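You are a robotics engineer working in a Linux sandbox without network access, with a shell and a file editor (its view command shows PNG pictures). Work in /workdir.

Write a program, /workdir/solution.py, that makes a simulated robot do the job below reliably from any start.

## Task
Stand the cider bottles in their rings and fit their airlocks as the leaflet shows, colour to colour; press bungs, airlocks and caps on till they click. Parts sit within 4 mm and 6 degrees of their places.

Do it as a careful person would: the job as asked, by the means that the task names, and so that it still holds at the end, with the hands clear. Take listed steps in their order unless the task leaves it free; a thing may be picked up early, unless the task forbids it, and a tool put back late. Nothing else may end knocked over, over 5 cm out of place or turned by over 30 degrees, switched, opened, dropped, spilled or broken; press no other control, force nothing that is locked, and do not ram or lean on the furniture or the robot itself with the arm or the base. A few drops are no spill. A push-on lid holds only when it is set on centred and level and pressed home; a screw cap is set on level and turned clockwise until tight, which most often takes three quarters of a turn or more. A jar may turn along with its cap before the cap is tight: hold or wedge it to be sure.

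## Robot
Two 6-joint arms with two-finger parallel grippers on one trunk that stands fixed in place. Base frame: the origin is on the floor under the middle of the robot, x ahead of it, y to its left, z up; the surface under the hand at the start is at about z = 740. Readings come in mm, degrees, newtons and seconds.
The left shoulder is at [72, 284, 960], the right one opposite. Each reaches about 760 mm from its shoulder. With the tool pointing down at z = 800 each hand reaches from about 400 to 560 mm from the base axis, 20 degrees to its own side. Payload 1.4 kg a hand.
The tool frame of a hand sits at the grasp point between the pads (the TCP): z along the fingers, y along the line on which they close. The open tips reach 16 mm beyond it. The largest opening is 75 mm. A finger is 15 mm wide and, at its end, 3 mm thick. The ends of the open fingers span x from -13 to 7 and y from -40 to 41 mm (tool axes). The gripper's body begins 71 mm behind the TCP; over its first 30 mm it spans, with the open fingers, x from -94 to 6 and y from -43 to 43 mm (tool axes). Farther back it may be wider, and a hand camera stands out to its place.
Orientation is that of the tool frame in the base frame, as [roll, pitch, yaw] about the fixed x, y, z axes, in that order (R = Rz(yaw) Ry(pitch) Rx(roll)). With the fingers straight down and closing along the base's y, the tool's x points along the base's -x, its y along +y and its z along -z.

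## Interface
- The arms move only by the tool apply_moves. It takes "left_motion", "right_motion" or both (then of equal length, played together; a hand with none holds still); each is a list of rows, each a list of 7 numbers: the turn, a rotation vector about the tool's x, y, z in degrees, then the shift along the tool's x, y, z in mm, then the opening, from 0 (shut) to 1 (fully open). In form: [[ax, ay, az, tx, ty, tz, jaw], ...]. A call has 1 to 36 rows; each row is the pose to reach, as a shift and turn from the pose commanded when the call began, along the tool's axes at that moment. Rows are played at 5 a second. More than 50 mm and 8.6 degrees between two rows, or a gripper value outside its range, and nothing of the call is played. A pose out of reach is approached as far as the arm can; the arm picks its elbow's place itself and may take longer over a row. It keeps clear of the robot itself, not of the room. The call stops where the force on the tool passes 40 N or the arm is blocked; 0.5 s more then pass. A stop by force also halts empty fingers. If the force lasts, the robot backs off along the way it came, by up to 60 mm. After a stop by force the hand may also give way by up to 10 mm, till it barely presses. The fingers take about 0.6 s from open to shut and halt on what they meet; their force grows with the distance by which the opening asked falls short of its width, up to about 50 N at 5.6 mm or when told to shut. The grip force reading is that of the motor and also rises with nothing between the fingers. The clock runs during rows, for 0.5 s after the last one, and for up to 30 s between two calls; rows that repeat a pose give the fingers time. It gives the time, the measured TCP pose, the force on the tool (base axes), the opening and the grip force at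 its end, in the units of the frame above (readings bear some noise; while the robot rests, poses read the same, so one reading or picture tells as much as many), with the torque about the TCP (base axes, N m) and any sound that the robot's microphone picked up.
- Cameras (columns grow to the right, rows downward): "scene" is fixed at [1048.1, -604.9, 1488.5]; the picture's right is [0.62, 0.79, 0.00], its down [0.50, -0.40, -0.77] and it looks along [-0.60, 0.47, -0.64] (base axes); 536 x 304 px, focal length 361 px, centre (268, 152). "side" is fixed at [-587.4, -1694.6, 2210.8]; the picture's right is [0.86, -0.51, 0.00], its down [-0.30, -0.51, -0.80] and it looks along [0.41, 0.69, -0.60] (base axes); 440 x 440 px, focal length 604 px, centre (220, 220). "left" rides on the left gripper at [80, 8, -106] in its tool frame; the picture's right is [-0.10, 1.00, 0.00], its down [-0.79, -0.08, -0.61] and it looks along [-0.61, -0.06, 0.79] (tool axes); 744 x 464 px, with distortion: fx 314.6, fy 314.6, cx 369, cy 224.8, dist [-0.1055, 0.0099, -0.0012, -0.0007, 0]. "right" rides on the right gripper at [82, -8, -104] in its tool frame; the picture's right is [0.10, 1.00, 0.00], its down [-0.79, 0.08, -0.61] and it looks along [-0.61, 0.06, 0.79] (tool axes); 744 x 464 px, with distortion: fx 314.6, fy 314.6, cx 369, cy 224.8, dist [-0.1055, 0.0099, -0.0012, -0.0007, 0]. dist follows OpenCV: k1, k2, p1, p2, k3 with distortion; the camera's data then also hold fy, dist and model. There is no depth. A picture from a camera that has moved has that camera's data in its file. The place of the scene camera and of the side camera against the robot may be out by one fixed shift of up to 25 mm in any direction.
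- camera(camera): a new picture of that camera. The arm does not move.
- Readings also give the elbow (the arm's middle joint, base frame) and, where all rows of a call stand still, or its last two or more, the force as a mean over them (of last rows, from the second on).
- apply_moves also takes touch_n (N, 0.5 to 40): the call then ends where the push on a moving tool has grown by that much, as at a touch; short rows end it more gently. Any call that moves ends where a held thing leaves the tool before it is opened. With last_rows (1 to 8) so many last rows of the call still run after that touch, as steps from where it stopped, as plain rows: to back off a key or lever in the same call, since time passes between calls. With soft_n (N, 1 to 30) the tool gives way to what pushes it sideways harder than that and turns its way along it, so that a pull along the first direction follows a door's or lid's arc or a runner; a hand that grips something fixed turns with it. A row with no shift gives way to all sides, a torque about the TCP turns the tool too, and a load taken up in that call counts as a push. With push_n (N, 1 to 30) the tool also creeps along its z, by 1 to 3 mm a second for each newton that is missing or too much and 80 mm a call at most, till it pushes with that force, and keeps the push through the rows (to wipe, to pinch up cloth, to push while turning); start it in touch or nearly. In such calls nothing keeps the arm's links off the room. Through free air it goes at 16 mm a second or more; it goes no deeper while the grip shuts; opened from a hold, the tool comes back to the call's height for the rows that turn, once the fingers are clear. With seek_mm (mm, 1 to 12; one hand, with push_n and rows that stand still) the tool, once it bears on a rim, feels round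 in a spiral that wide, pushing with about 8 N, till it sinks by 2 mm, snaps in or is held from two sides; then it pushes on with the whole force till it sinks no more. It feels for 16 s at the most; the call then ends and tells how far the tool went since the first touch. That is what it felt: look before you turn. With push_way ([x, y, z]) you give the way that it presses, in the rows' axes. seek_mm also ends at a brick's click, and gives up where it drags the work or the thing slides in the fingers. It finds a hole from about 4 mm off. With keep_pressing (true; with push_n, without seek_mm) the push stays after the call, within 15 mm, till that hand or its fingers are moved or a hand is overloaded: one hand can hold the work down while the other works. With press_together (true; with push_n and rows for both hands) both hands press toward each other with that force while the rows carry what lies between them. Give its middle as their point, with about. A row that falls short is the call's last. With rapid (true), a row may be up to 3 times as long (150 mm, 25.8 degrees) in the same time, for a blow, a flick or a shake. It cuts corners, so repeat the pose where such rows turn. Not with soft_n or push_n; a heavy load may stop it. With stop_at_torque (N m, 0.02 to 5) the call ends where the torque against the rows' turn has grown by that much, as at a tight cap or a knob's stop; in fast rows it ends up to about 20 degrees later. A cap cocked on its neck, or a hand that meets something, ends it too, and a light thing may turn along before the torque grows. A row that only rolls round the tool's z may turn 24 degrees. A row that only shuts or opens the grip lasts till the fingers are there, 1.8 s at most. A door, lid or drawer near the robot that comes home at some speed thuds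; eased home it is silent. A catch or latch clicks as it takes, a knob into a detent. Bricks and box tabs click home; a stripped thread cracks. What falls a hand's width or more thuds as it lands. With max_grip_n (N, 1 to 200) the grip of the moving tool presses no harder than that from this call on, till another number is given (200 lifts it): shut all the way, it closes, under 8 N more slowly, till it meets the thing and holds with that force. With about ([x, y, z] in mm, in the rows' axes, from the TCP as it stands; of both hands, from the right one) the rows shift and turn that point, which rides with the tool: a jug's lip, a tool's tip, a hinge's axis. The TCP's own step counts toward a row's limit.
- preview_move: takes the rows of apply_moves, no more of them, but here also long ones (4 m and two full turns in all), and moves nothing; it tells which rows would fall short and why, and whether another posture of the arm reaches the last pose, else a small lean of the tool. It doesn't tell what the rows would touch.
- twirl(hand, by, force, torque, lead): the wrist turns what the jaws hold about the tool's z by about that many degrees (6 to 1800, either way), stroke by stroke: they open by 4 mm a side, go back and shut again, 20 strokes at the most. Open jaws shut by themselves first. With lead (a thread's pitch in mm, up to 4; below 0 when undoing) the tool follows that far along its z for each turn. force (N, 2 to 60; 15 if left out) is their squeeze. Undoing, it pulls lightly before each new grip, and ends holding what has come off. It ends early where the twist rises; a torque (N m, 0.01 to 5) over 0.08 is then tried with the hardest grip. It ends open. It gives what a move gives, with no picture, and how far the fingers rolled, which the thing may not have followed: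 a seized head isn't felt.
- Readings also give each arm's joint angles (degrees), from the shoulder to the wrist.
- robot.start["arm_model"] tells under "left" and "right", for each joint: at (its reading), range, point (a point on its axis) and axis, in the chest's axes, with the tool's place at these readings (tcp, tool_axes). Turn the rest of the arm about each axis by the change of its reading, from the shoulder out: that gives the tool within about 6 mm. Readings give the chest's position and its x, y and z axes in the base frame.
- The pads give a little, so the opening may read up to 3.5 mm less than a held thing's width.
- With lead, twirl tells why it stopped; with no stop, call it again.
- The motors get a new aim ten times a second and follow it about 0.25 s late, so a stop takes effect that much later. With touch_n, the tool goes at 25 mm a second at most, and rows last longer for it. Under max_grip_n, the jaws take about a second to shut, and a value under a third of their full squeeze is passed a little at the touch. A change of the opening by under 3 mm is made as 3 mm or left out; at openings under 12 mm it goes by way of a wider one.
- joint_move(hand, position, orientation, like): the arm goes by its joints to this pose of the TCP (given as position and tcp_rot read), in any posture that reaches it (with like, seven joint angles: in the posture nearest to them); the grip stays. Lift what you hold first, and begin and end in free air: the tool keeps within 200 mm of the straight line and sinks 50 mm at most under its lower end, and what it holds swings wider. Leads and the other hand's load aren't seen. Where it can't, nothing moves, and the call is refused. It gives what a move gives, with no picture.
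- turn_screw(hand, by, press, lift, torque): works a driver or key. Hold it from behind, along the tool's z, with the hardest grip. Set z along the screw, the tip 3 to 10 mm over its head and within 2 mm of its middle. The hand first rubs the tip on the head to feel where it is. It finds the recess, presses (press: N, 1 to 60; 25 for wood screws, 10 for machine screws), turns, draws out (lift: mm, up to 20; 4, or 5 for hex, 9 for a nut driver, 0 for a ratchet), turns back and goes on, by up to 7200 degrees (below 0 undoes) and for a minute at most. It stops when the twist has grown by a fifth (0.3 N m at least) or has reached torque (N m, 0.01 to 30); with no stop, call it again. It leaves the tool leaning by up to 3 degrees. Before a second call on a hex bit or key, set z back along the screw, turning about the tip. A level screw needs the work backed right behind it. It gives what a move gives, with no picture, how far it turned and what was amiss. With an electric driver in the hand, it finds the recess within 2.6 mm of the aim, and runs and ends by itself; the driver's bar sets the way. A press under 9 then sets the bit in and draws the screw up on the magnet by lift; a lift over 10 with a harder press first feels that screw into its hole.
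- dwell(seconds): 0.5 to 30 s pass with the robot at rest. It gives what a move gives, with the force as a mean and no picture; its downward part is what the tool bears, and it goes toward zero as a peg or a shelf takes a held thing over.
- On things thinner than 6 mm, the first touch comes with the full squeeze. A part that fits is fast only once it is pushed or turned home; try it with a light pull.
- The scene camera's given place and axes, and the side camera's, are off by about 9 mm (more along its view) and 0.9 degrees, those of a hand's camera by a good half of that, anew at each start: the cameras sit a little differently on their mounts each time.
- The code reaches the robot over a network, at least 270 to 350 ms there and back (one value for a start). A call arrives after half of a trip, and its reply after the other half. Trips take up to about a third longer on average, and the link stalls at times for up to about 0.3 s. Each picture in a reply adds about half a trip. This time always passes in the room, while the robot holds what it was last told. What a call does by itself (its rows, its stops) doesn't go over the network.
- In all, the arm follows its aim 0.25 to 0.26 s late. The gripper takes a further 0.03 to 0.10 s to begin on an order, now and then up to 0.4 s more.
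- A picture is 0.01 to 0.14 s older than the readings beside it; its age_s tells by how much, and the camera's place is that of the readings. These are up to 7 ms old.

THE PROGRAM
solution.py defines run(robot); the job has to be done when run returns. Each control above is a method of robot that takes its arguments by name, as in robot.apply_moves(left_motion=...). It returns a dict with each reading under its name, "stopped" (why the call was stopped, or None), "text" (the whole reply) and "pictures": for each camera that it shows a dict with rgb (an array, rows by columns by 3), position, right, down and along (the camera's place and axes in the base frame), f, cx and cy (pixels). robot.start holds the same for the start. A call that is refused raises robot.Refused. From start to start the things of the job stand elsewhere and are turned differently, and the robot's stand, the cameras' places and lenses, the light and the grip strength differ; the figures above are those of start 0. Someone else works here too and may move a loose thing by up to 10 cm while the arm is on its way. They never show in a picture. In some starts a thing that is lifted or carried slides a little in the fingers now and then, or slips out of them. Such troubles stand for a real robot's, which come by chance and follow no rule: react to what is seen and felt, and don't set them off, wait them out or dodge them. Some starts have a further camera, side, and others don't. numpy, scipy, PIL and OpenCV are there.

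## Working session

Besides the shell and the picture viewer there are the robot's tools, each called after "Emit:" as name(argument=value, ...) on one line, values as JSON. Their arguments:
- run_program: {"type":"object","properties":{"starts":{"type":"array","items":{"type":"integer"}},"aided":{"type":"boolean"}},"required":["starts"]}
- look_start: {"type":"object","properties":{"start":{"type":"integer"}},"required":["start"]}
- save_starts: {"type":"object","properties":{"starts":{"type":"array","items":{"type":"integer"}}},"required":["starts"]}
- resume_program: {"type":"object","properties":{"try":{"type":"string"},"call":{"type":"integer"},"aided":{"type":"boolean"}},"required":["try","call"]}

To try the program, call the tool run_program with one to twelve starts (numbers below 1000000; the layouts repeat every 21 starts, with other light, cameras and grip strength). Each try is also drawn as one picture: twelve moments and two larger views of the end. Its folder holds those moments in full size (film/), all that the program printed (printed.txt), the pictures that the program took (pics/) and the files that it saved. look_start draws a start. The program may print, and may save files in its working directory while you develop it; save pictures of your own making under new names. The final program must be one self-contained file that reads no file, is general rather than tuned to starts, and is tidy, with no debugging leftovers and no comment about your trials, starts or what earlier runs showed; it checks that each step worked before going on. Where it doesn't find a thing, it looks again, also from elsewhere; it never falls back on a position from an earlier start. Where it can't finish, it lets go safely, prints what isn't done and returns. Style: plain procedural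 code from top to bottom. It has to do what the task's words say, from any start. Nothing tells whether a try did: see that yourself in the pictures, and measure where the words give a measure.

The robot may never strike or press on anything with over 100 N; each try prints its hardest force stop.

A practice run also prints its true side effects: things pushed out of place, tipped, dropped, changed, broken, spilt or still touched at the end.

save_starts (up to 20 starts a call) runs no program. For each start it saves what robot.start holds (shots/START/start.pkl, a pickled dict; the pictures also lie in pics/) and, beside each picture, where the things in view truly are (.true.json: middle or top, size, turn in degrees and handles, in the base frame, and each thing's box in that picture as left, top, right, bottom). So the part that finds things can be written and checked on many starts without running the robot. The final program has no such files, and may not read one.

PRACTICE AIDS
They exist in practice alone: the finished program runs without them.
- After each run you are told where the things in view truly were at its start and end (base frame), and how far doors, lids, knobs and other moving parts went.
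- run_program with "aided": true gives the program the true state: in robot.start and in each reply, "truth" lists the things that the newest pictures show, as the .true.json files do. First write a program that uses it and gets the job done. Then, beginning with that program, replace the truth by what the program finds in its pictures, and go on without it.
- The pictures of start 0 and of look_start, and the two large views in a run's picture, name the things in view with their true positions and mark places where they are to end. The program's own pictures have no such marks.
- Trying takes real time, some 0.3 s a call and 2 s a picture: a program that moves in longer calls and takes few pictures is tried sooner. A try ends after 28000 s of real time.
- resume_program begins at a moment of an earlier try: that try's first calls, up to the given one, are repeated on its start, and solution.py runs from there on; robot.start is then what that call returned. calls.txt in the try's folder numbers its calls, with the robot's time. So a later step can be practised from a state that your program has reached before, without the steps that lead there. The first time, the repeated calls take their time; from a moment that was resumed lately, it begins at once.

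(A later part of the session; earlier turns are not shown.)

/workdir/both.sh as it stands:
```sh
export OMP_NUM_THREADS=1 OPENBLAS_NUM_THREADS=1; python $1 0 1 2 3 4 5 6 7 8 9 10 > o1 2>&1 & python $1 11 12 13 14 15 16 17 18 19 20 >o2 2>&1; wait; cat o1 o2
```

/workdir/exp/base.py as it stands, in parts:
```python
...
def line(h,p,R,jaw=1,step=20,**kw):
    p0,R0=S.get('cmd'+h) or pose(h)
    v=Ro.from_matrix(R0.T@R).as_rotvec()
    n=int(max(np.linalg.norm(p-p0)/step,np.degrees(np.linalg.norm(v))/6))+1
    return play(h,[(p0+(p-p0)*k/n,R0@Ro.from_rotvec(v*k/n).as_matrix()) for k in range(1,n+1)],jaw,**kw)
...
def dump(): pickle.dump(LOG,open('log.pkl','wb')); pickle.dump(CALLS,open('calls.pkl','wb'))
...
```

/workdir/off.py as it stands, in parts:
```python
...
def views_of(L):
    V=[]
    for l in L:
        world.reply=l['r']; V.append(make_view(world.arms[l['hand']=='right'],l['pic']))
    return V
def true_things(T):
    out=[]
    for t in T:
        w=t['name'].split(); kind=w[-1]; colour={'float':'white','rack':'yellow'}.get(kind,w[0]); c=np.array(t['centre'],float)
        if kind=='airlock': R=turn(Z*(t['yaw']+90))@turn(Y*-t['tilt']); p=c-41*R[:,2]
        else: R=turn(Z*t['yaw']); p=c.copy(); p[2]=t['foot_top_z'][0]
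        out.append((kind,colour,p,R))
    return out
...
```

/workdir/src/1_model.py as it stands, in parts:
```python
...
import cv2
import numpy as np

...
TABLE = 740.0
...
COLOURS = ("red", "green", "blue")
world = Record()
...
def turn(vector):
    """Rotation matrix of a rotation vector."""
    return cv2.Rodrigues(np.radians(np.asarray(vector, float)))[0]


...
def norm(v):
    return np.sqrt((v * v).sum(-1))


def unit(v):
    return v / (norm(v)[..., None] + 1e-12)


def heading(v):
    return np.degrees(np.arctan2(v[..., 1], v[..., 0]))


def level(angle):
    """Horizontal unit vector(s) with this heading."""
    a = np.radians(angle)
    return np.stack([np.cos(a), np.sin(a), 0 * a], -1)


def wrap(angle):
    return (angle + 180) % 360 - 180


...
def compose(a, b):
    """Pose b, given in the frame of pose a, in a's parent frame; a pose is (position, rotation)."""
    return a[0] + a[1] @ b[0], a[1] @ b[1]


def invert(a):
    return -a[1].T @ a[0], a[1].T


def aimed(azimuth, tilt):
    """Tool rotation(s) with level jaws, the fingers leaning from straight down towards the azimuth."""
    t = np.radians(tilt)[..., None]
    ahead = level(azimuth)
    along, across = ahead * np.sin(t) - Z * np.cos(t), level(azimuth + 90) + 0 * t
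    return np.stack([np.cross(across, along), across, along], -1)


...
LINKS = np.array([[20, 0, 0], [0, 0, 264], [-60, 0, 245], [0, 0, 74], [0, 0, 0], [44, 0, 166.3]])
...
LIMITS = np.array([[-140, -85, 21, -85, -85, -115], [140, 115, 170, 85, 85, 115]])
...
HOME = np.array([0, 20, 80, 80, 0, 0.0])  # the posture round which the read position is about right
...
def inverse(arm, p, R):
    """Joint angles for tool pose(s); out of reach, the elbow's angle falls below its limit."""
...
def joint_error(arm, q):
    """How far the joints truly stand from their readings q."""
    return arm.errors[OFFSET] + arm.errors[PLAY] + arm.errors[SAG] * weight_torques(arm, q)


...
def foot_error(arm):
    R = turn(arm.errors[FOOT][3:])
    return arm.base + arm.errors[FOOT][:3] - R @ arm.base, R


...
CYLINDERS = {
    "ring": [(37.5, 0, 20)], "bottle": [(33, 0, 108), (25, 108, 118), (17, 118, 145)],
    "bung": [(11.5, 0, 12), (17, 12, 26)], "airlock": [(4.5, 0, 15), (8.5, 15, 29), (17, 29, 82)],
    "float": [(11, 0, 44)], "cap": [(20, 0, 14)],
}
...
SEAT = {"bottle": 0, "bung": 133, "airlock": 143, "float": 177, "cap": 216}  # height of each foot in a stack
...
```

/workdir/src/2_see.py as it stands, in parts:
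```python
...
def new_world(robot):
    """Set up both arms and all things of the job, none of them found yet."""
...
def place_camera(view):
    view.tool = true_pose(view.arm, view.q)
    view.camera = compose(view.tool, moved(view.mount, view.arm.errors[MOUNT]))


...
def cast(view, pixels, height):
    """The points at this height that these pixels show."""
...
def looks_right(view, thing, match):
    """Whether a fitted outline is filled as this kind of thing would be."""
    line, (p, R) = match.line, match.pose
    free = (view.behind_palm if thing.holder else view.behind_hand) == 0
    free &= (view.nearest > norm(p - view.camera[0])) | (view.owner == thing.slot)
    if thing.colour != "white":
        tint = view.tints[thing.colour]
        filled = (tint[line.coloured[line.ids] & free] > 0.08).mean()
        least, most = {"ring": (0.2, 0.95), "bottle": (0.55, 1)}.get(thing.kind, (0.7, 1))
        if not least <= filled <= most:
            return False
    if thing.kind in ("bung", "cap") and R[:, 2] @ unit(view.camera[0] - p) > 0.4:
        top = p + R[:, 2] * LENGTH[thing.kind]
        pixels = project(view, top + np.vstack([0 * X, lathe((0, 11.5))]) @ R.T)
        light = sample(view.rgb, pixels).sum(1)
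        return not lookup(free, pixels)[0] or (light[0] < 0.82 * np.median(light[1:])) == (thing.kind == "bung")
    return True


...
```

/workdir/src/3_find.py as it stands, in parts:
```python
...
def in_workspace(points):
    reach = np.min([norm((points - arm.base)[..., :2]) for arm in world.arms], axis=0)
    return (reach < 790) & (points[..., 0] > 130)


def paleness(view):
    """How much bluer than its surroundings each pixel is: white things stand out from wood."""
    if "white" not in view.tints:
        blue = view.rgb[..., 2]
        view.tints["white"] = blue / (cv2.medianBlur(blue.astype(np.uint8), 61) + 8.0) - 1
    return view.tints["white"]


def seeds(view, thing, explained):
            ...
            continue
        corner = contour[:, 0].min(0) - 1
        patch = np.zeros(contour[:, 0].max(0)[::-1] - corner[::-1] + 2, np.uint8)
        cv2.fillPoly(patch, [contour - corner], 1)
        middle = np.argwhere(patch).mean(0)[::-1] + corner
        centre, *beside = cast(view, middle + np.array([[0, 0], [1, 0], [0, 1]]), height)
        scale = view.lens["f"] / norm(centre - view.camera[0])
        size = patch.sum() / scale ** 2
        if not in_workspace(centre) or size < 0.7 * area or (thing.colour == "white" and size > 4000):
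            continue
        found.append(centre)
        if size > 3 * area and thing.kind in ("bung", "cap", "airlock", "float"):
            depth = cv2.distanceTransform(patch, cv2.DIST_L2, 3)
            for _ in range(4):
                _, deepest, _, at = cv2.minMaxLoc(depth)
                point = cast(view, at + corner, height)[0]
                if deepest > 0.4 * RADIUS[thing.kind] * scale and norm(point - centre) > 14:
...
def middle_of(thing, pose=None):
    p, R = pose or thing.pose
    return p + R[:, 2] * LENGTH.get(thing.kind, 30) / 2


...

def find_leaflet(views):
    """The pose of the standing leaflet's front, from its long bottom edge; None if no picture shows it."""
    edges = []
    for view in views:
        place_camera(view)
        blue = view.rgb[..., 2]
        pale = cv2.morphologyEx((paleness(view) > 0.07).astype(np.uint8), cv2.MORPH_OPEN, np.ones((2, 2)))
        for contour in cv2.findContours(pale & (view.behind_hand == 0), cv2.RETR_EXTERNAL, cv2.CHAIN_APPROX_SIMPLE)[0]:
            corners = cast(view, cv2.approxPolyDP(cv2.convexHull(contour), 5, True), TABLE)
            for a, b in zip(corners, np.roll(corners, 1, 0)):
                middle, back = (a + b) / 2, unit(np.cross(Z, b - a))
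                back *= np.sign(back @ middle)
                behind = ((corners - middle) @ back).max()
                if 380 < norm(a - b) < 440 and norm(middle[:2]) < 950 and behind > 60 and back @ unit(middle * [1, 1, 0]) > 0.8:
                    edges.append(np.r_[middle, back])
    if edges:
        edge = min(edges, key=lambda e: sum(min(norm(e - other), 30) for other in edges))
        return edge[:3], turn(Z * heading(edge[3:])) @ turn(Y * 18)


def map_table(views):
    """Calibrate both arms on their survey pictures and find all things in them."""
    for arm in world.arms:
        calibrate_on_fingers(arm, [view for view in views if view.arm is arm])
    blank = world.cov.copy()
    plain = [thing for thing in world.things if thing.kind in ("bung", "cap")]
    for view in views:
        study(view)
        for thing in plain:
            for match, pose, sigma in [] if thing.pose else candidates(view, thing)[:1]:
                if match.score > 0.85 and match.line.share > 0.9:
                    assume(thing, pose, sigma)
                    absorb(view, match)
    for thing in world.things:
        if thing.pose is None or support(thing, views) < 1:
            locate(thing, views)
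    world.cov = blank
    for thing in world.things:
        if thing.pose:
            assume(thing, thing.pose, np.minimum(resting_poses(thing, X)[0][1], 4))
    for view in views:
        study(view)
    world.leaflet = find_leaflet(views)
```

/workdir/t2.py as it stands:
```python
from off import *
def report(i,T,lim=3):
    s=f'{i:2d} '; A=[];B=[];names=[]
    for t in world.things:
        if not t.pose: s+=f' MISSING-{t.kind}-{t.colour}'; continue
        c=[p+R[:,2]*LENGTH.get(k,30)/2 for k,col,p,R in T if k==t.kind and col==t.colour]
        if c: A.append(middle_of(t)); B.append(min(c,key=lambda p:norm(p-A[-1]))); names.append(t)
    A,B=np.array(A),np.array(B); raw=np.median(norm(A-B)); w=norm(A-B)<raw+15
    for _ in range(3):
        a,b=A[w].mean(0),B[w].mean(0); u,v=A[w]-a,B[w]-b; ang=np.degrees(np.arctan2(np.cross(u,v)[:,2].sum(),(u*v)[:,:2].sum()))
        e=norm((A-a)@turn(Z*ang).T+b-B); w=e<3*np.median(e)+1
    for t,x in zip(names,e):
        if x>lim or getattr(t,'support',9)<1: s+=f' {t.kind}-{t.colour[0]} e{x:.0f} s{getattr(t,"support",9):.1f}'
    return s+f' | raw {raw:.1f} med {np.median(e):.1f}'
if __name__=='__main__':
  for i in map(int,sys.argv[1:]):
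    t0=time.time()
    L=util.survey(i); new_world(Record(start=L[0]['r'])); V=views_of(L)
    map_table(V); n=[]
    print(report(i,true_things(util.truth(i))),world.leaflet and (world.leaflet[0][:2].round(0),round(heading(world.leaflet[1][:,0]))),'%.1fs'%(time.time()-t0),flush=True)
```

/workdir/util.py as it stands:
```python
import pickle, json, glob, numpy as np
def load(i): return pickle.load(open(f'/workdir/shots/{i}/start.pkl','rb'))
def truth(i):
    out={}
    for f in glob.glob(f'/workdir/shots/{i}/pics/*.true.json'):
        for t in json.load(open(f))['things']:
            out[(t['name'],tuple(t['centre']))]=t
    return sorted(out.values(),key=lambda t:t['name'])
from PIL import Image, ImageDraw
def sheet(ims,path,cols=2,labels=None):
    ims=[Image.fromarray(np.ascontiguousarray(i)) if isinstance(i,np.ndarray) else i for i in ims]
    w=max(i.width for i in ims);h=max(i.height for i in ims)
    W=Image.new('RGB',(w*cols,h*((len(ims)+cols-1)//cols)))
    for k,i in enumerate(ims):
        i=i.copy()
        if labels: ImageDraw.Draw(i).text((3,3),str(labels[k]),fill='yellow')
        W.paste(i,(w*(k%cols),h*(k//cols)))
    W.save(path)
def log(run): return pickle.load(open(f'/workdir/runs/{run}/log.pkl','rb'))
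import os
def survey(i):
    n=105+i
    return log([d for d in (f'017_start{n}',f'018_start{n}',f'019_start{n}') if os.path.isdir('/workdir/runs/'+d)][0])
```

```bash
cd /workdir; cat > t3.py <<'E'
from off import *
ims=[]
for i,k in ((0,5),(8,3),(4,2),(4,8),(14,13),(20,1),(15,15),(15,18)):
    L=util.survey(i); new_world(Record(start=L[0]['r'])); V=views_of(L); v=V[k]
    t=np.stack([v.tints['red']*500,(v.tints['red']>.17)*100,paleness(v)*1000],-1).clip(0,255).astype(np.uint8)
    ims+=[v.lens['rgb'][:260],t[:260]] if i in(0,8) else [v.lens['rgb'][:260]]
util.sheet(ims,'view/a.png',2)
print([(t['name'],t['centre']) for t in util.truth(4)])
E
python t3.py
```

```text
[('airlock float', [726.0, 338.0, 762.0]), ('airlock float', [488.0, 293.0, 762.0]), ('airlock float', [388.0, 488.0, 762.0]), ('blue airlock', [488.0, 600.0, 758.0]), ('blue airlock cap', [484.0, 545.0, 747.0]), ('blue bung', [418.0, 106.0, 753.0]), ('blue trial bottle', [74.0, 649.0, 812.0]), ('green airlock', [520.0, 426.0, 757.0]), ('green airlock cap', [508.0, 204.0, 747.0]), ('green bung', [542.0, 524.0, 753.0]), ('green trial bottle', [-4.0, 742.0, 812.0]), ('red airlock', [415.0, 274.0, 757.0]), ('red airlock cap', [762.0, 189.0, 747.0]), ('red bung', [565.0, 44.0, 753.0]), ('red trial bottle', [329.0, 678.0, 812.0])]
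```

View /workdir/view/a.png

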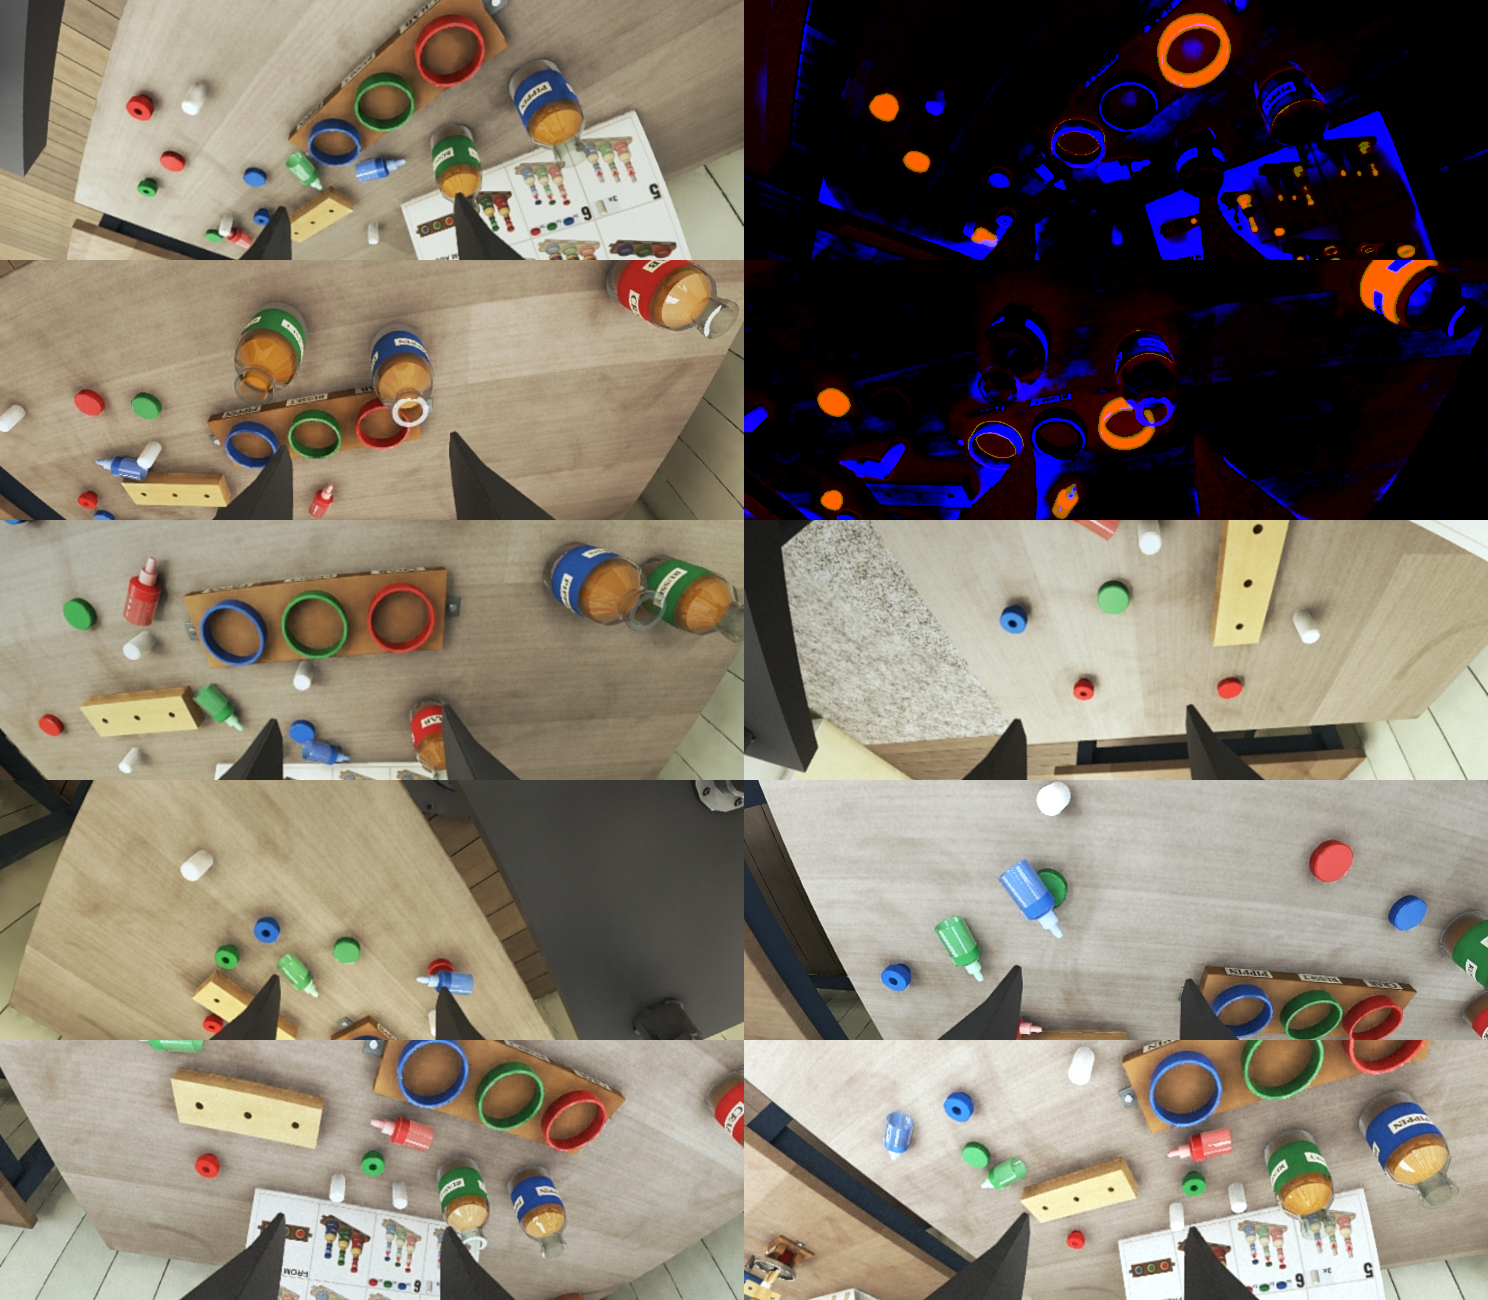

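```bash
cd /workdir; python - <<'E'
s=open('src/2_see.py').read()
s=s.replace('''        filled = (tint[line.coloured[line.ids] & free] > 0.08).mean()
        least, most = {"ring": (0.2, 0.95), "bottle": (0.55, 1)}.get(thing.kind, (0.7, 1))
        if not least <= filled <= most:
            return False
''','''        level, least, most = {"ring": (0.25, 0.15, 0.92), "bottle": (0.08, 0.55, 1)}.get(thing.kind, (0.08, 0.7, 1))
        inside = tint[line.coloured[line.ids] & free]
        if not len(inside) or not least <= (inside > level).mean() <= most:
            return False
'''.replace('level','floor'))
open('src/2_see.py','w').write(s)
s=open('src/3_find.py').read()
s=s.replace('(points[..., 0] > 130)','((points[..., 0] > 130) | (np.abs(points[..., 1]) > 450))')
s=s.replace('size < 0.7 * area','size < area * (0.25 if thing.kind in ("bung", "cap") else 0.7)')
a=s.index("def find_leaflet"); b=s.index("def map_table")
s=s[:a]+'''def find_leaflet(views):
    """The standing leaflet as a leaning box (pose, half sizes), from its bottom edge; None if no picture shows it."""
    edges = []
    for view in views:
        place_camera(view)
        pale = (paleness(view) > 0.07) & (view.behind_hand == 0) & (view.owner == 0)
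        pale = cv2.morphologyEx(pale.astype(np.uint8), cv2.MORPH_OPEN, np.ones((2, 2)))
        for contour in cv2.findContours(pale, cv2.RETR_EXTERNAL, cv2.CHAIN_APPROX_SIMPLE)[0]:
            corners = cast(view, cv2.approxPolyDP(cv2.convexHull(contour), 4, True), TABLE)
            for a, b in zip(corners, np.roll(corners, 1, 0)):
                middle, back = (a + b) / 2, unit(np.cross(Z, b - a))
                back *= np.sign(back @ middle)
                faces_robot = back @ unit(middle * [1, 1, 0]) > 0.8 and 550 < norm(middle[:2]) < 950
                if 150 < norm(a - b) < 460 and faces_robot and ((corners - middle) @ back).max() > 100:
                    edges.append((a, b, back))
    if not edges:
        return None
    ends = np.array([edge[:2] for edge in edges])
    on_line = [np.abs((ends - a) @ back).max(1) < 10 for a, _, back in edges]
    best = int(np.argmax([norm(ends[on, 0] - ends[on, 1]).sum() for on in on_line]))
    R = turn(Z * heading(edges[best][2])) @ turn(Y * 18)
    across = (ends[on_line[best]] - edges[best][0]) @ R[:, 1]
    centre = edges[best][0] + R @ [50, (across.min() + across.max()) / 2, 140]
    return (centre, R), np.array([50, max(np.ptp(across) / 2, 210), 160])


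'''+s[b:]
open('src/3_find.py','w').write(s)
s=open('t2.py').read()
s=s.replace("(world.leaflet[0][:2].round(0),round(heading(world.leaflet[1][:,0])))","((world.leaflet[0][0]-world.leaflet[0][1]@[50,0,140])[:2].round(0),round(heading(world.leaflet[0][1][:,0])),world.leaflet[1][1].round())")
s=s.replace("flush=True)","flush=True); pickle.dump((world.arms,world.things,world.cov,world.leaflet),open(f'maps/{i}.pkl','wb'))")
open('t2.py','w').write(s)
E
mkdir -p maps; bash both.sh t2.py
```

```text
 0  | raw 4.7 med 0.8 (array([755.,   9.]), -10, np.float64(215.0)) 10.1s
 1  | raw 1.5 med 0.7 (array([787., 195.]), -12, np.float64(221.0)) 11.2s
 2  | raw 2.0 med 0.6 (array([775., 184.]), 6, np.float64(221.0)) 10.2s
 3  | raw 1.9 med 0.7 (array([787., 131.]), 5, np.float64(224.0)) 10.8s
 4  MISSING-bottle-green bottle-b e1 s0.6 | raw 2.4 med 0.8 (array([520., 638.]), 42, np.float64(217.0)) 15.0s
 5  | raw 4.5 med 0.7 (array([736., 209.]), 5, np.float64(222.0)) 10.3s
 6  | raw 2.2 med 0.7 (array([784., -25.]), -7, np.float64(223.0)) 7.7s
 7  bottle-g e3 s3.3 bottle-b e4 s3.3 | raw 1.6 med 1.2 (array([724., 301.]), -1, np.float64(218.0)) 14.2s
 8  | raw 2.1 med 0.7 (array([793., 246.]), -11, np.float64(221.0)) 8.9s
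 9  | raw 1.7 med 0.9 (array([788., 110.]), -5, np.float64(222.0)) 9.8s
10  | raw 1.5 med 0.5 (array([707., 362.]), -4, np.float64(219.0)) 10.2s
11  float-w e5 s2.7 | raw 6.9 med 0.7 (array([812.,  35.]), -15, np.float64(215.0)) 14.8s
12  airlock-b e4 s7.9 | raw 1.1 med 0.7 (array([730., 134.]), -5, np.float64(227.0)) 14.7s
13  | raw 4.1 med 0.6 (array([785.,  40.]), 5, np.float64(221.0)) 9.1s
14  MISSING-cap-red | raw 1.5 med 1.1 (array([768., 254.]), -6, np.float64(222.0)) 8.8s
15  | raw 1.4 med 0.6 (array([ 767., -164.]), 1, np.int64(210)) 9.9s
16  | raw 2.8 med 0.7 (array([783., 217.]), -6, np.float64(223.0)) 8.9s
17  | raw 3.0 med 0.8 (array([757., 351.]), 2, np.float64(222.0)) 7.9s
18  | raw 1.5 med 0.7 (array([697., 214.]), 6, np.float64(225.0)) 11.3s
19  | raw 1.8 med 0.8 (array([791., 228.]), 11, np.float64(224.0)) 11.3s
20  MISSING-cap-green | raw 1.1 med 0.8 (array([758.,  75.]), 4, np.float64(213.0)) 13.2s
```

```bash
cd /workdir; cat > src/4_plan.py <<'E'


# ---------------------------------------------------------------- collisions

def finger_balls():
    balls = []
    for z in (14.5, 7, 0, -12, -24, -37, -52):
        r = np.interp(z, [-55, -35, -12.7, 14.5], [11.3, 8.3, 3.6, 1.5])
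        back = np.interp(z, [-52, -45, -10, 14.5], [-60, -55, -26, -6.5])
        balls += [[x, r, z, r] for x in np.linspace(6 - r, back + r, 3)]
    return np.array(balls)


# The hand as balls (x, y, z, radius) in the tool frame: one finger, then palm, wrist and camera.
FINGER_BALLS = finger_balls()
HAND_BALLS = np.array([[x, y, -86, 17] for x in (-9, -33, -57, -81) for y in (-28, 0, 28)]
                      + [[-86, y, -68, 11] for y in (-32, 0, 32)] + [[-44, y, -118, 30] for y in (-15, 15)]
                      + [[-44, 0, -166, 36], [15, 0, -112, 18], [50, 0, -112, 18], [88, -8, -116, 15], [88, 8, -116, 15]])
TABLE_SLAB = Record(pose=(np.array([0, 0, TABLE - 500]), np.eye(3)), half=np.array([3e3, 3e3, 500]), spare=0)
PLATFORM = Record(pose=(np.array([30, 0, 830.0]), np.eye(3)), half=np.array([130, 440, 30]), spare=5)
TRUNK = Record(pose=(np.array([0, 0, 1200.0]), np.eye(3)), half=np.array([110, 110, 400]), spare=5)


def solids_of(thing, pose=None, stack=None):
    """Boxes (three half sizes) and cylinders (two) that stand for a thing, with the room to spare round them."""
    pose = pose or thing.pose
    if thing.kind == "rack":
        return [Record(pose=compose(pose, (15 * Z, np.eye(3))), half=np.array([90, 30, 15]), spare=0)]
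    solids = []
    for k, kind in enumerate(stack or thing.stack):
        for radius, low, high in CYLINDERS[kind]:
            centre = Z * ((SEAT[kind] if k else 0) + (low + high) / 2)
            solids.append(Record(pose=compose(pose, (centre, np.eye(3))), half=np.array([radius, (high - low) / 2]),
                                 spare=4 if thing.kind == "bottle" else 0))
    return solids


def scene(without=()):
    """Everything that an arm could hit."""
    solids = [TABLE_SLAB, PLATFORM, TRUNK]
    rings = [the("ring", colour).pose[0] for colour in COLOURS if the("ring", colour).pose]
    if len(rings) == 3:
        span = max((a - b for a in rings for b in rings), key=norm)
        pose = np.r_[np.mean(rings, axis=0)[:2], TABLE], turn(Z * heading(span))
        solids += [Record(pose=pose, half=np.array(half), spare=0) for half in ([150, 47, 20], [176, 10, 6])]
    if world.leaflet:
        solids.append(Record(pose=world.leaflet[0], half=world.leaflet[1], spare=0))
    for thing in world.things:
        if thing.pose and not thing.holder and all(thing is not other for other in without):
            solids += solids_of(thing)
    return solids


def gaps(points, radii, solids, enough=70):
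    """Distance of each ball from the nearest solid."""
    flat, radii = points.reshape(-1, 3), np.broadcast_to(radii, points.shape[:-1]).ravel()
    nearest = np.full(len(flat), float(enough))
    for solid in solids:
        (centre, R), size = solid.pose, norm(solid.half) + solid.spare
        near = np.flatnonzero(flat[:, 2] - radii < centre[2] + size + nearest)
        near = near[norm(flat[near] - centre) - radii[near] < size + nearest[near]]
        local = np.abs((flat[near] - centre) @ R)
        beyond = (np.c_[norm(local[:, :2]), local[:, 2]] if len(solid.half) == 2 else local) - solid.half
        distance = norm(np.maximum(beyond, 0)) + np.minimum(beyond.max(1), 0) - radii[near] - solid.spare
        nearest[near] = np.minimum(nearest[near], distance)
    return nearest.reshape(points.shape[:-1])


def balls_of(kind, pose):
    """Balls that fill a round thing."""
    balls = []
    for radius, low, high in CYLINDERS[kind]:
        r = min(radius, (high - low) / 2, 12)
        hoop = (radius - r) * level(np.arange(0, 360, 45.0 if radius > r else 360.0))
        balls += [np.r_[pose[0] + pose[1] @ (point + Z * h), r]
                  for h in np.linspace(low + r, high - r, int((high - low) / 30) + 2) for point in hoop]
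    return np.array(balls)


def joints_for(arm, p, R):
    """About the joint readings at which the tool truly has these poses."""
    shift, back = invert(foot_error(arm))
    return inverse(arm, shift + p @ back.T, back @ R) - joint_error(arm, HOME)


def freedom(q):
    """Degrees to the nearest joint limit."""
    return np.minimum(q - LIMITS[0], LIMITS[1] - q).min(-1)


def clearance(arm, p, R, width, solids, load=None):
    """Least distance of arm, hand and load from the solids at each tool pose; very low out of reach."""
    q = joints_for(arm, p, R)
    room, fine = np.full(len(p), -99.0), freedom(q) >= 0
    if fine.any():
        p, R, q = p[fine], R[fine], q[fine]
        fingers = FINGER_BALLS + [0, width / 2, 0, 0]
        balls = np.vstack([fingers, fingers * [1, -1, 1, 1], HAND_BALLS] + ([] if load is None else [load]))
        ahead = level(q[:, 0])
        upper, last = (np.sin(a) * ahead + np.cos(a) * Z for a in np.radians([q[:, 1:2], q[:, 1:4].sum(1)[:, None]]))
        elbow = arm.base + LINKS[0, 0] * ahead + LINKS[1, 2] * upper
        wrist = p - R @ LINKS[5] - LINKS[3, 2] * last
        links = [elbow - 100 * upper, wrist + 37 * last] + [elbow + (wrist - elbow) * s for s in np.linspace(0, 1, 7)]
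        points = np.hstack([p[:, None] + balls[:, :3] @ R.transpose(0, 2, 1), np.stack(links, 1)])
        room[fine] = gaps(points, np.r_[balls[:, 3], [40] * len(links)], solids).min(1)
    return room


# ---------------------------------------------------------------- paths

# A hand's place as (heading, distance, height) from its shoulder's axis, azimuth against that heading, and tilt.
PLACE_SCALE = np.array([7, 1, 1, 3, 4.0])


def place_of(arm, pose):
    p, R = pose
    yaw, azimuth = heading(p - arm.base), heading(R[:, 1]) - 90
    tilt = np.degrees(np.arctan2(R[:, 2] @ level(azimuth), -R[2, 2]))
    return np.array([yaw, norm((p - arm.base)[:2]), p[2], wrap(azimuth - yaw), tilt])


def poses_at(arm, places):
    yaw, distance, height, swing, tilt = np.moveaxis(places, -1, 0)
    return arm.base * [1, 1, 0] + level(yaw) * distance[..., None] + Z * height[..., None], aimed(yaw + swing, tilt)


def find_path(arm, start, goal, width, solids, load=None, upright=False):
    """Places along a short way from start to goal that keeps well clear of everything; None if there is none."""
    rng = np.random.default_rng(0)
    ends = np.array([start, goal])
    spread = np.c_[rng.normal(0, 14, 500), rng.uniform(-260, 40, 500), rng.uniform(0, 300, 500), rng.normal(0, 10, 500),
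                   rng.normal(8, 12, 500) * (not upright)] * rng.uniform(0.15, 1, (500, 1)) ** 0.5
    nodes = start + np.clip(rng.uniform(-0.5, 1.5, (500, 1)), 0, 1) * (goal - start) + spread
    nodes[:, 3] *= rng.choice([1, 1, 0.3], 500)
    solids = solids + [Record(pose=TABLE_SLAB.pose, half=TABLE_SLAB.half, spare=15)]
    end_room = np.maximum(clearance(arm, *poses_at(arm, ends), width, solids, load), -20)
    node_room = clearance(arm, *poses_at(arm, nodes), width, solids, load)

    def is_free(a, b, margin):
        steps = a + np.linspace(0, 1, int(norm((b - a) * PLACE_SCALE) / 14) + 3)[1:-1, None] * (b - a)
        needed = (end_room - 1.5 + 0.2 * norm((steps[:, None] - ends) * PLACE_SCALE)).min(1)
        return (clearance(arm, *poses_at(arm, steps), width, solids, load) >= np.minimum(needed, margin)).all()

    for margin in (40, 22, 10):
        places = np.vstack([ends, nodes[node_room > margin][:130]])
        cost = norm((places[:, None] - places) * PLACE_SCALE) + 60
        checked = np.zeros(cost.shape, bool)
        for _ in range(250):
            distance, previous = shortest_path(cost, indices=1, return_predecessors=True)
            if not np.isfinite(distance[0]):
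                break
            route = [0]
            while route[-1] != 1:
                route.append(previous[route[-1]])
            for a, b in zip(route, route[1:]):
                if not checked[a, b] and not is_free(places[a], places[b], margin):
                    cost[a, b] = cost[b, a] = np.inf
                    break
                checked[a, b] = True
            else:
                return places[route]
    return None


# ---------------------------------------------------------------- grasps

# Where each kind is held: height on its axis, how far beyond the TCP that point lies, and the squeeze (N).
HOLD = {"bottle": (130, 4, 40), "bung": (20.5, 10, 20), "airlock": (42, 4, 15), "float": (33, 10, 12), "cap": (11, 10, 12)}
GIRTH = {"bottle": 34, "bung": 34, "airlock": 34, "float": 22, "cap": 40}
MOUTH = {"bottle": 20, "bung": 145, "airlock": 159, "float": 225, "cap": 225}  # where a foot enters, over the tray
RELEASE = dict(SEAT, float=206)                                               # where that foot is let go
HOVER, STANDOFF = 14, 65


def is_standing(pose):
    return abs(pose[1][2, 2]) > 0.75


def way_back(R):
    """The direction in which a hand draws back from a grasp."""
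    return unit(Z - R[..., 2])


def upright_tilt(axis):
    """The tool's tilt at which this direction of the tool frame points up."""
    return np.degrees(np.arctan2(-axis[..., 0], -axis[..., 2]))


def grasp_pose(kind, pose, azimuth, tilt, short=0.0):
    """Tool pose(s) that hold a thing, perhaps a little short of its middle."""
    height, depth, _ = HOLD[kind]
    R = aimed(azimuth, tilt)
    return pose[0] + pose[1][:, 2] * height - R[..., 2] * depth - level(azimuth) * np.asarray(short)[..., None], R


def grasps(arm, kind, pose, solids):
    """All ways to take a thing that are in reach and clear, the best first."""
    towards = heading(pose[0] - arm.base)
    stem = heading(-pose[1][:, 2])
    azimuths = towards + np.arange(-110, 111, 10.0) if is_standing(pose) else np.array([stem, stem + 180])
    tilts = np.r_[-32:36:4, 36:57:2.0]
    azimuth, tilt, short = (a.ravel() for a in np.meshgrid(azimuths, tilts, [0, 0.35 * GIRTH[kind] / 2]))
    p, R = grasp_pose(kind, pose, azimuth, tilt, short)
    slack = freedom(joints_for(arm, p, R))
    keep = (slack > 2) & ((short == 0) | (norm((p - arm.base)[:, :2]) > 560))
    azimuth, tilt, short, p, R, slack = (a[keep] for a in (azimuth, tilt, short, p, R, slack))
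    found = []
    above = [solid for solid in solids if solid is not TABLE_SLAB]
    for extra in (20, 10):
        width = GIRTH[kind] + extra
        room = np.where(clearance(arm, p, R, width, [TABLE_SLAB]) > 1, 70.0, -99.0)
        for back in (0, 15, 35, STANDOFF):
            ok = room > 1
            room[ok] = np.minimum(room[ok], clearance(arm, p[ok] + back * way_back(R[ok]), R[ok], width, above) - back / 15)
        cost = (np.abs(wrap(azimuth - towards)) / 60 + np.abs(tilt - 15) / 20 + 12 / np.clip(room, 1, 14) + short / 2
                + 6 / slack + (extra < 20))
        found += [Record(arm=arm, azimuth=azimuth[k], tilt=tilt[k], short=short[k], width=width, cost=cost[k],
                         held=compose(invert((p[k], R[k])), pose)) for k in np.flatnonzero(room > 1)]
    return sorted(found, key=lambda grasp: grasp.cost)


def holding(held, foot, azimuth, tilt):
    """Tool pose(s) that put a held thing's foot here."""
    R = aimed(azimuth, tilt)
    return foot - R @ held[0], R


def fitting(arm, kind, held, base, solids):
    """The best (cost, azimuth) from which to fit a held thing to the stack at base; None if there is none."""
    tilt = upright_tilt(held[1][:, 2])
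    if not -10 < tilt < (84 if kind == "airlock" else 57):
        return None
    swing = np.arange(-60, 61, 10.0)
    azimuth = heading(base - arm.base) + swing
    low, R = holding(held, base + Z * RELEASE[kind], azimuth, tilt + 0 * swing)
    high = low + Z * (MOUTH[kind] + HOVER + 4 - RELEASE[kind])
    room = np.minimum(clearance(arm, low, R, GIRTH[kind] + 20, solids),
                      clearance(arm, high - 30 * level(azimuth), R, GIRTH[kind], solids, balls_of(kind, held)))
    slack = freedom(joints_for(arm, high, R))
    cost = np.abs(swing) / 40 + 20 / np.clip(room, 1, 25) + 10 / np.maximum(slack, 1) + abs(tilt - 15) / 25
    cost[(room < 4) | (slack < 4)] = np.inf
    return (cost.min(), azimuth[cost.argmin()]) if np.isfinite(cost.min()) else None


def direct_plan(kind, pose, base, here, there):
    """The best grasp with which one hand can both take a thing and fit it, among these solids here and there."""
    best = None
    for arm in world.arms:
        fits = {}
        for grasp in grasps(arm, kind, pose, here) if norm((base - arm.base)[:2]) < 640 else []:
            key = round(upright_tilt(grasp.held[1][:, 2]))
            if best and grasp.cost > best.cost:
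                break
            if key not in fits:
                fits[key] = fitting(arm, kind, grasp.held, base, there)
            if fits[key] and (best is None or grasp.cost + fits[key][0] < best.cost):
                best = Record(grasp=grasp, cost=grasp.cost + fits[key][0])
    return best
E
sed -i 's/^import numpy as np$/import numpy as np\nfrom scipy.sparse.csgraph import shortest_path/' src/1_model.py
cat >> off.py <<'E'
def load_map(i):
    world.arms,world.things,world.cov,world.leaflet=pickle.load(open(f'/workdir/maps/{i}.pkl','rb'))
    for k,c,p,R in true_things(util.truth(i)):
        if k in('cap','bottle') and the(k,c).pose is None: the(k,c).pose=(p,R)
E
cat > t11.py <<'E'
from off import *
ORDER=['bottle','bung','airlock','float','cap']
for i in map(int,sys.argv[1:]):
    load_map(i); t0=time.time(); s=f'{i:2d}'
    loose=[t for t in world.things if t.kind in ORDER]
    for t in loose:
        R=min(norm((middle_of(t)-a.base)[:2]) for a in world.arms)
        def can(solids): return min([g.cost for a in world.arms for g in grasps(a,t.kind,t.pose,solids)[:1]]+[99])
        now=can(scene())
        if now>12:
            bare=can(scene([o for o in loose if o is not t])); norack=can(scene([o for o in world.things if o is not t and o.kind!='ring']))
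            s+=f' | {t.kind}-{t.colour[0]} R{R:.0f} {now:.0f}/{bare:.0f}/{norack:.0f}'
            if t.kind=='airlock': s+=' stem%.0f'%wrap(heading(-t.pose[1][:,2])-heading(middle_of(t)-min(world.arms,key=lambda a:norm(a.base-t.pose[0])).base))
    print(s,'%.1fs'%(time.time()-t0),flush=True)
E
bash both.sh t11.py
```

```text
 0 | bottle-r R270 99/99/99 | bottle-g R636 99/99/99 | bottle-b R599 99/99/99 3.5s
 1 | bottle-r R323 99/99/99 | bottle-g R617 99/99/99 | bottle-b R607 99/99/99 | bung-g R688 99/99/4 3.5s
 2 | bottle-r R648 99/99/99 | bottle-g R253 99/99/99 | bottle-b R416 99/99/99 | airlock-r R591 99/99/99 stem-86 | airlock-g R581 99/99/99 stem-73 4.4s
 3 | bottle-r R258 99/99/99 | bottle-g R553 99/99/99 | bottle-b R389 99/99/99 | airlock-g R625 99/99/99 stem91 3.9s
 4 | bottle-r R467 99/99/99 | bottle-g R447 99/99/99 | bottle-b R353 99/99/99 3.2s
 5 | bottle-r R505 99/99/99 | bottle-g R508 99/99/99 | bottle-b R419 99/99/99 | bung-r R705 99/5/4 | airlock-r R592 99/99/4 stem63 4.0s
 6 | bottle-r R253 99/99/99 | bottle-g R340 99/99/99 | bottle-b R636 99/99/99 3.7s
 7 | bottle-r R209 99/99/99 | bottle-g R476 99/99/99 | bottle-b R617 99/99/99 | airlock-g R625 99/99/3 stem-142 | airlock-b R602 99/7/7 stem116 4.3s
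 8 | bottle-r R438 99/99/99 | bottle-g R312 99/99/99 | bottle-b R348 99/99/99 | airlock-b R468 99/99/2 stem-138 3.8s
 9 | bottle-r R255 99/99/99 | bottle-g R363 99/99/99 | bottle-b R336 99/99/99 3.6s
10 | bottle-r R466 99/99/99 | bottle-g R600 99/99/99 | bottle-b R581 99/99/99 | airlock-r R601 99/99/99 stem-74 4.2s
11 | bottle-r R444 99/99/99 | bottle-g R559 99/99/99 | bottle-b R643 99/99/99 3.2s
12 | bottle-r R514 99/99/99 | bottle-g R339 99/99/99 | bottle-b R281 99/99/99 | airlock-r R546 99/99/2 stem165 | airlock-b R607 99/99/99 stem-130 3.6s
13 | bottle-r R339 99/99/99 | bottle-g R692 99/99/99 | bottle-b R609 99/99/99 | airlock-b R648 99/99/99 stem-70 4.2s
14 | bottle-r R394 99/99/99 | bottle-g R304 99/99/99 | bottle-b R615 99/99/99 | airlock-r R651 99/99/99 stem-107 4.3s
15 | bottle-r R331 99/99/99 | bottle-g R640 99/99/99 | bottle-b R606 99/99/99 | airlock-g R499 99/3/3 stem-67 3.3s
16 | bottle-r R405 99/99/99 | bottle-g R560 99/99/99 | bottle-b R567 99/99/99 3.1s
17 | bottle-r R414 99/99/99 | bottle-g R309 99/99/99 | bottle-b R569 99/99/99 3.3s
18 | bottle-r R350 99/99/99 | bottle-g R479 99/99/99 | bottle-b R358 99/99/99 | cap-r R720 99/99/99 3.4s
19 | bottle-r R348 99/99/99 | bottle-g R653 99/99/99 | bottle-b R342 99/99/99 | airlock-g R708 99/99/99 stem149 4.2s
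20 | bottle-r R417 99/99/99 | bottle-g R327 99/99/99 | bottle-b R580 99/99/99 | airlock-r R519 99/99/3 stem100 3.3s
```

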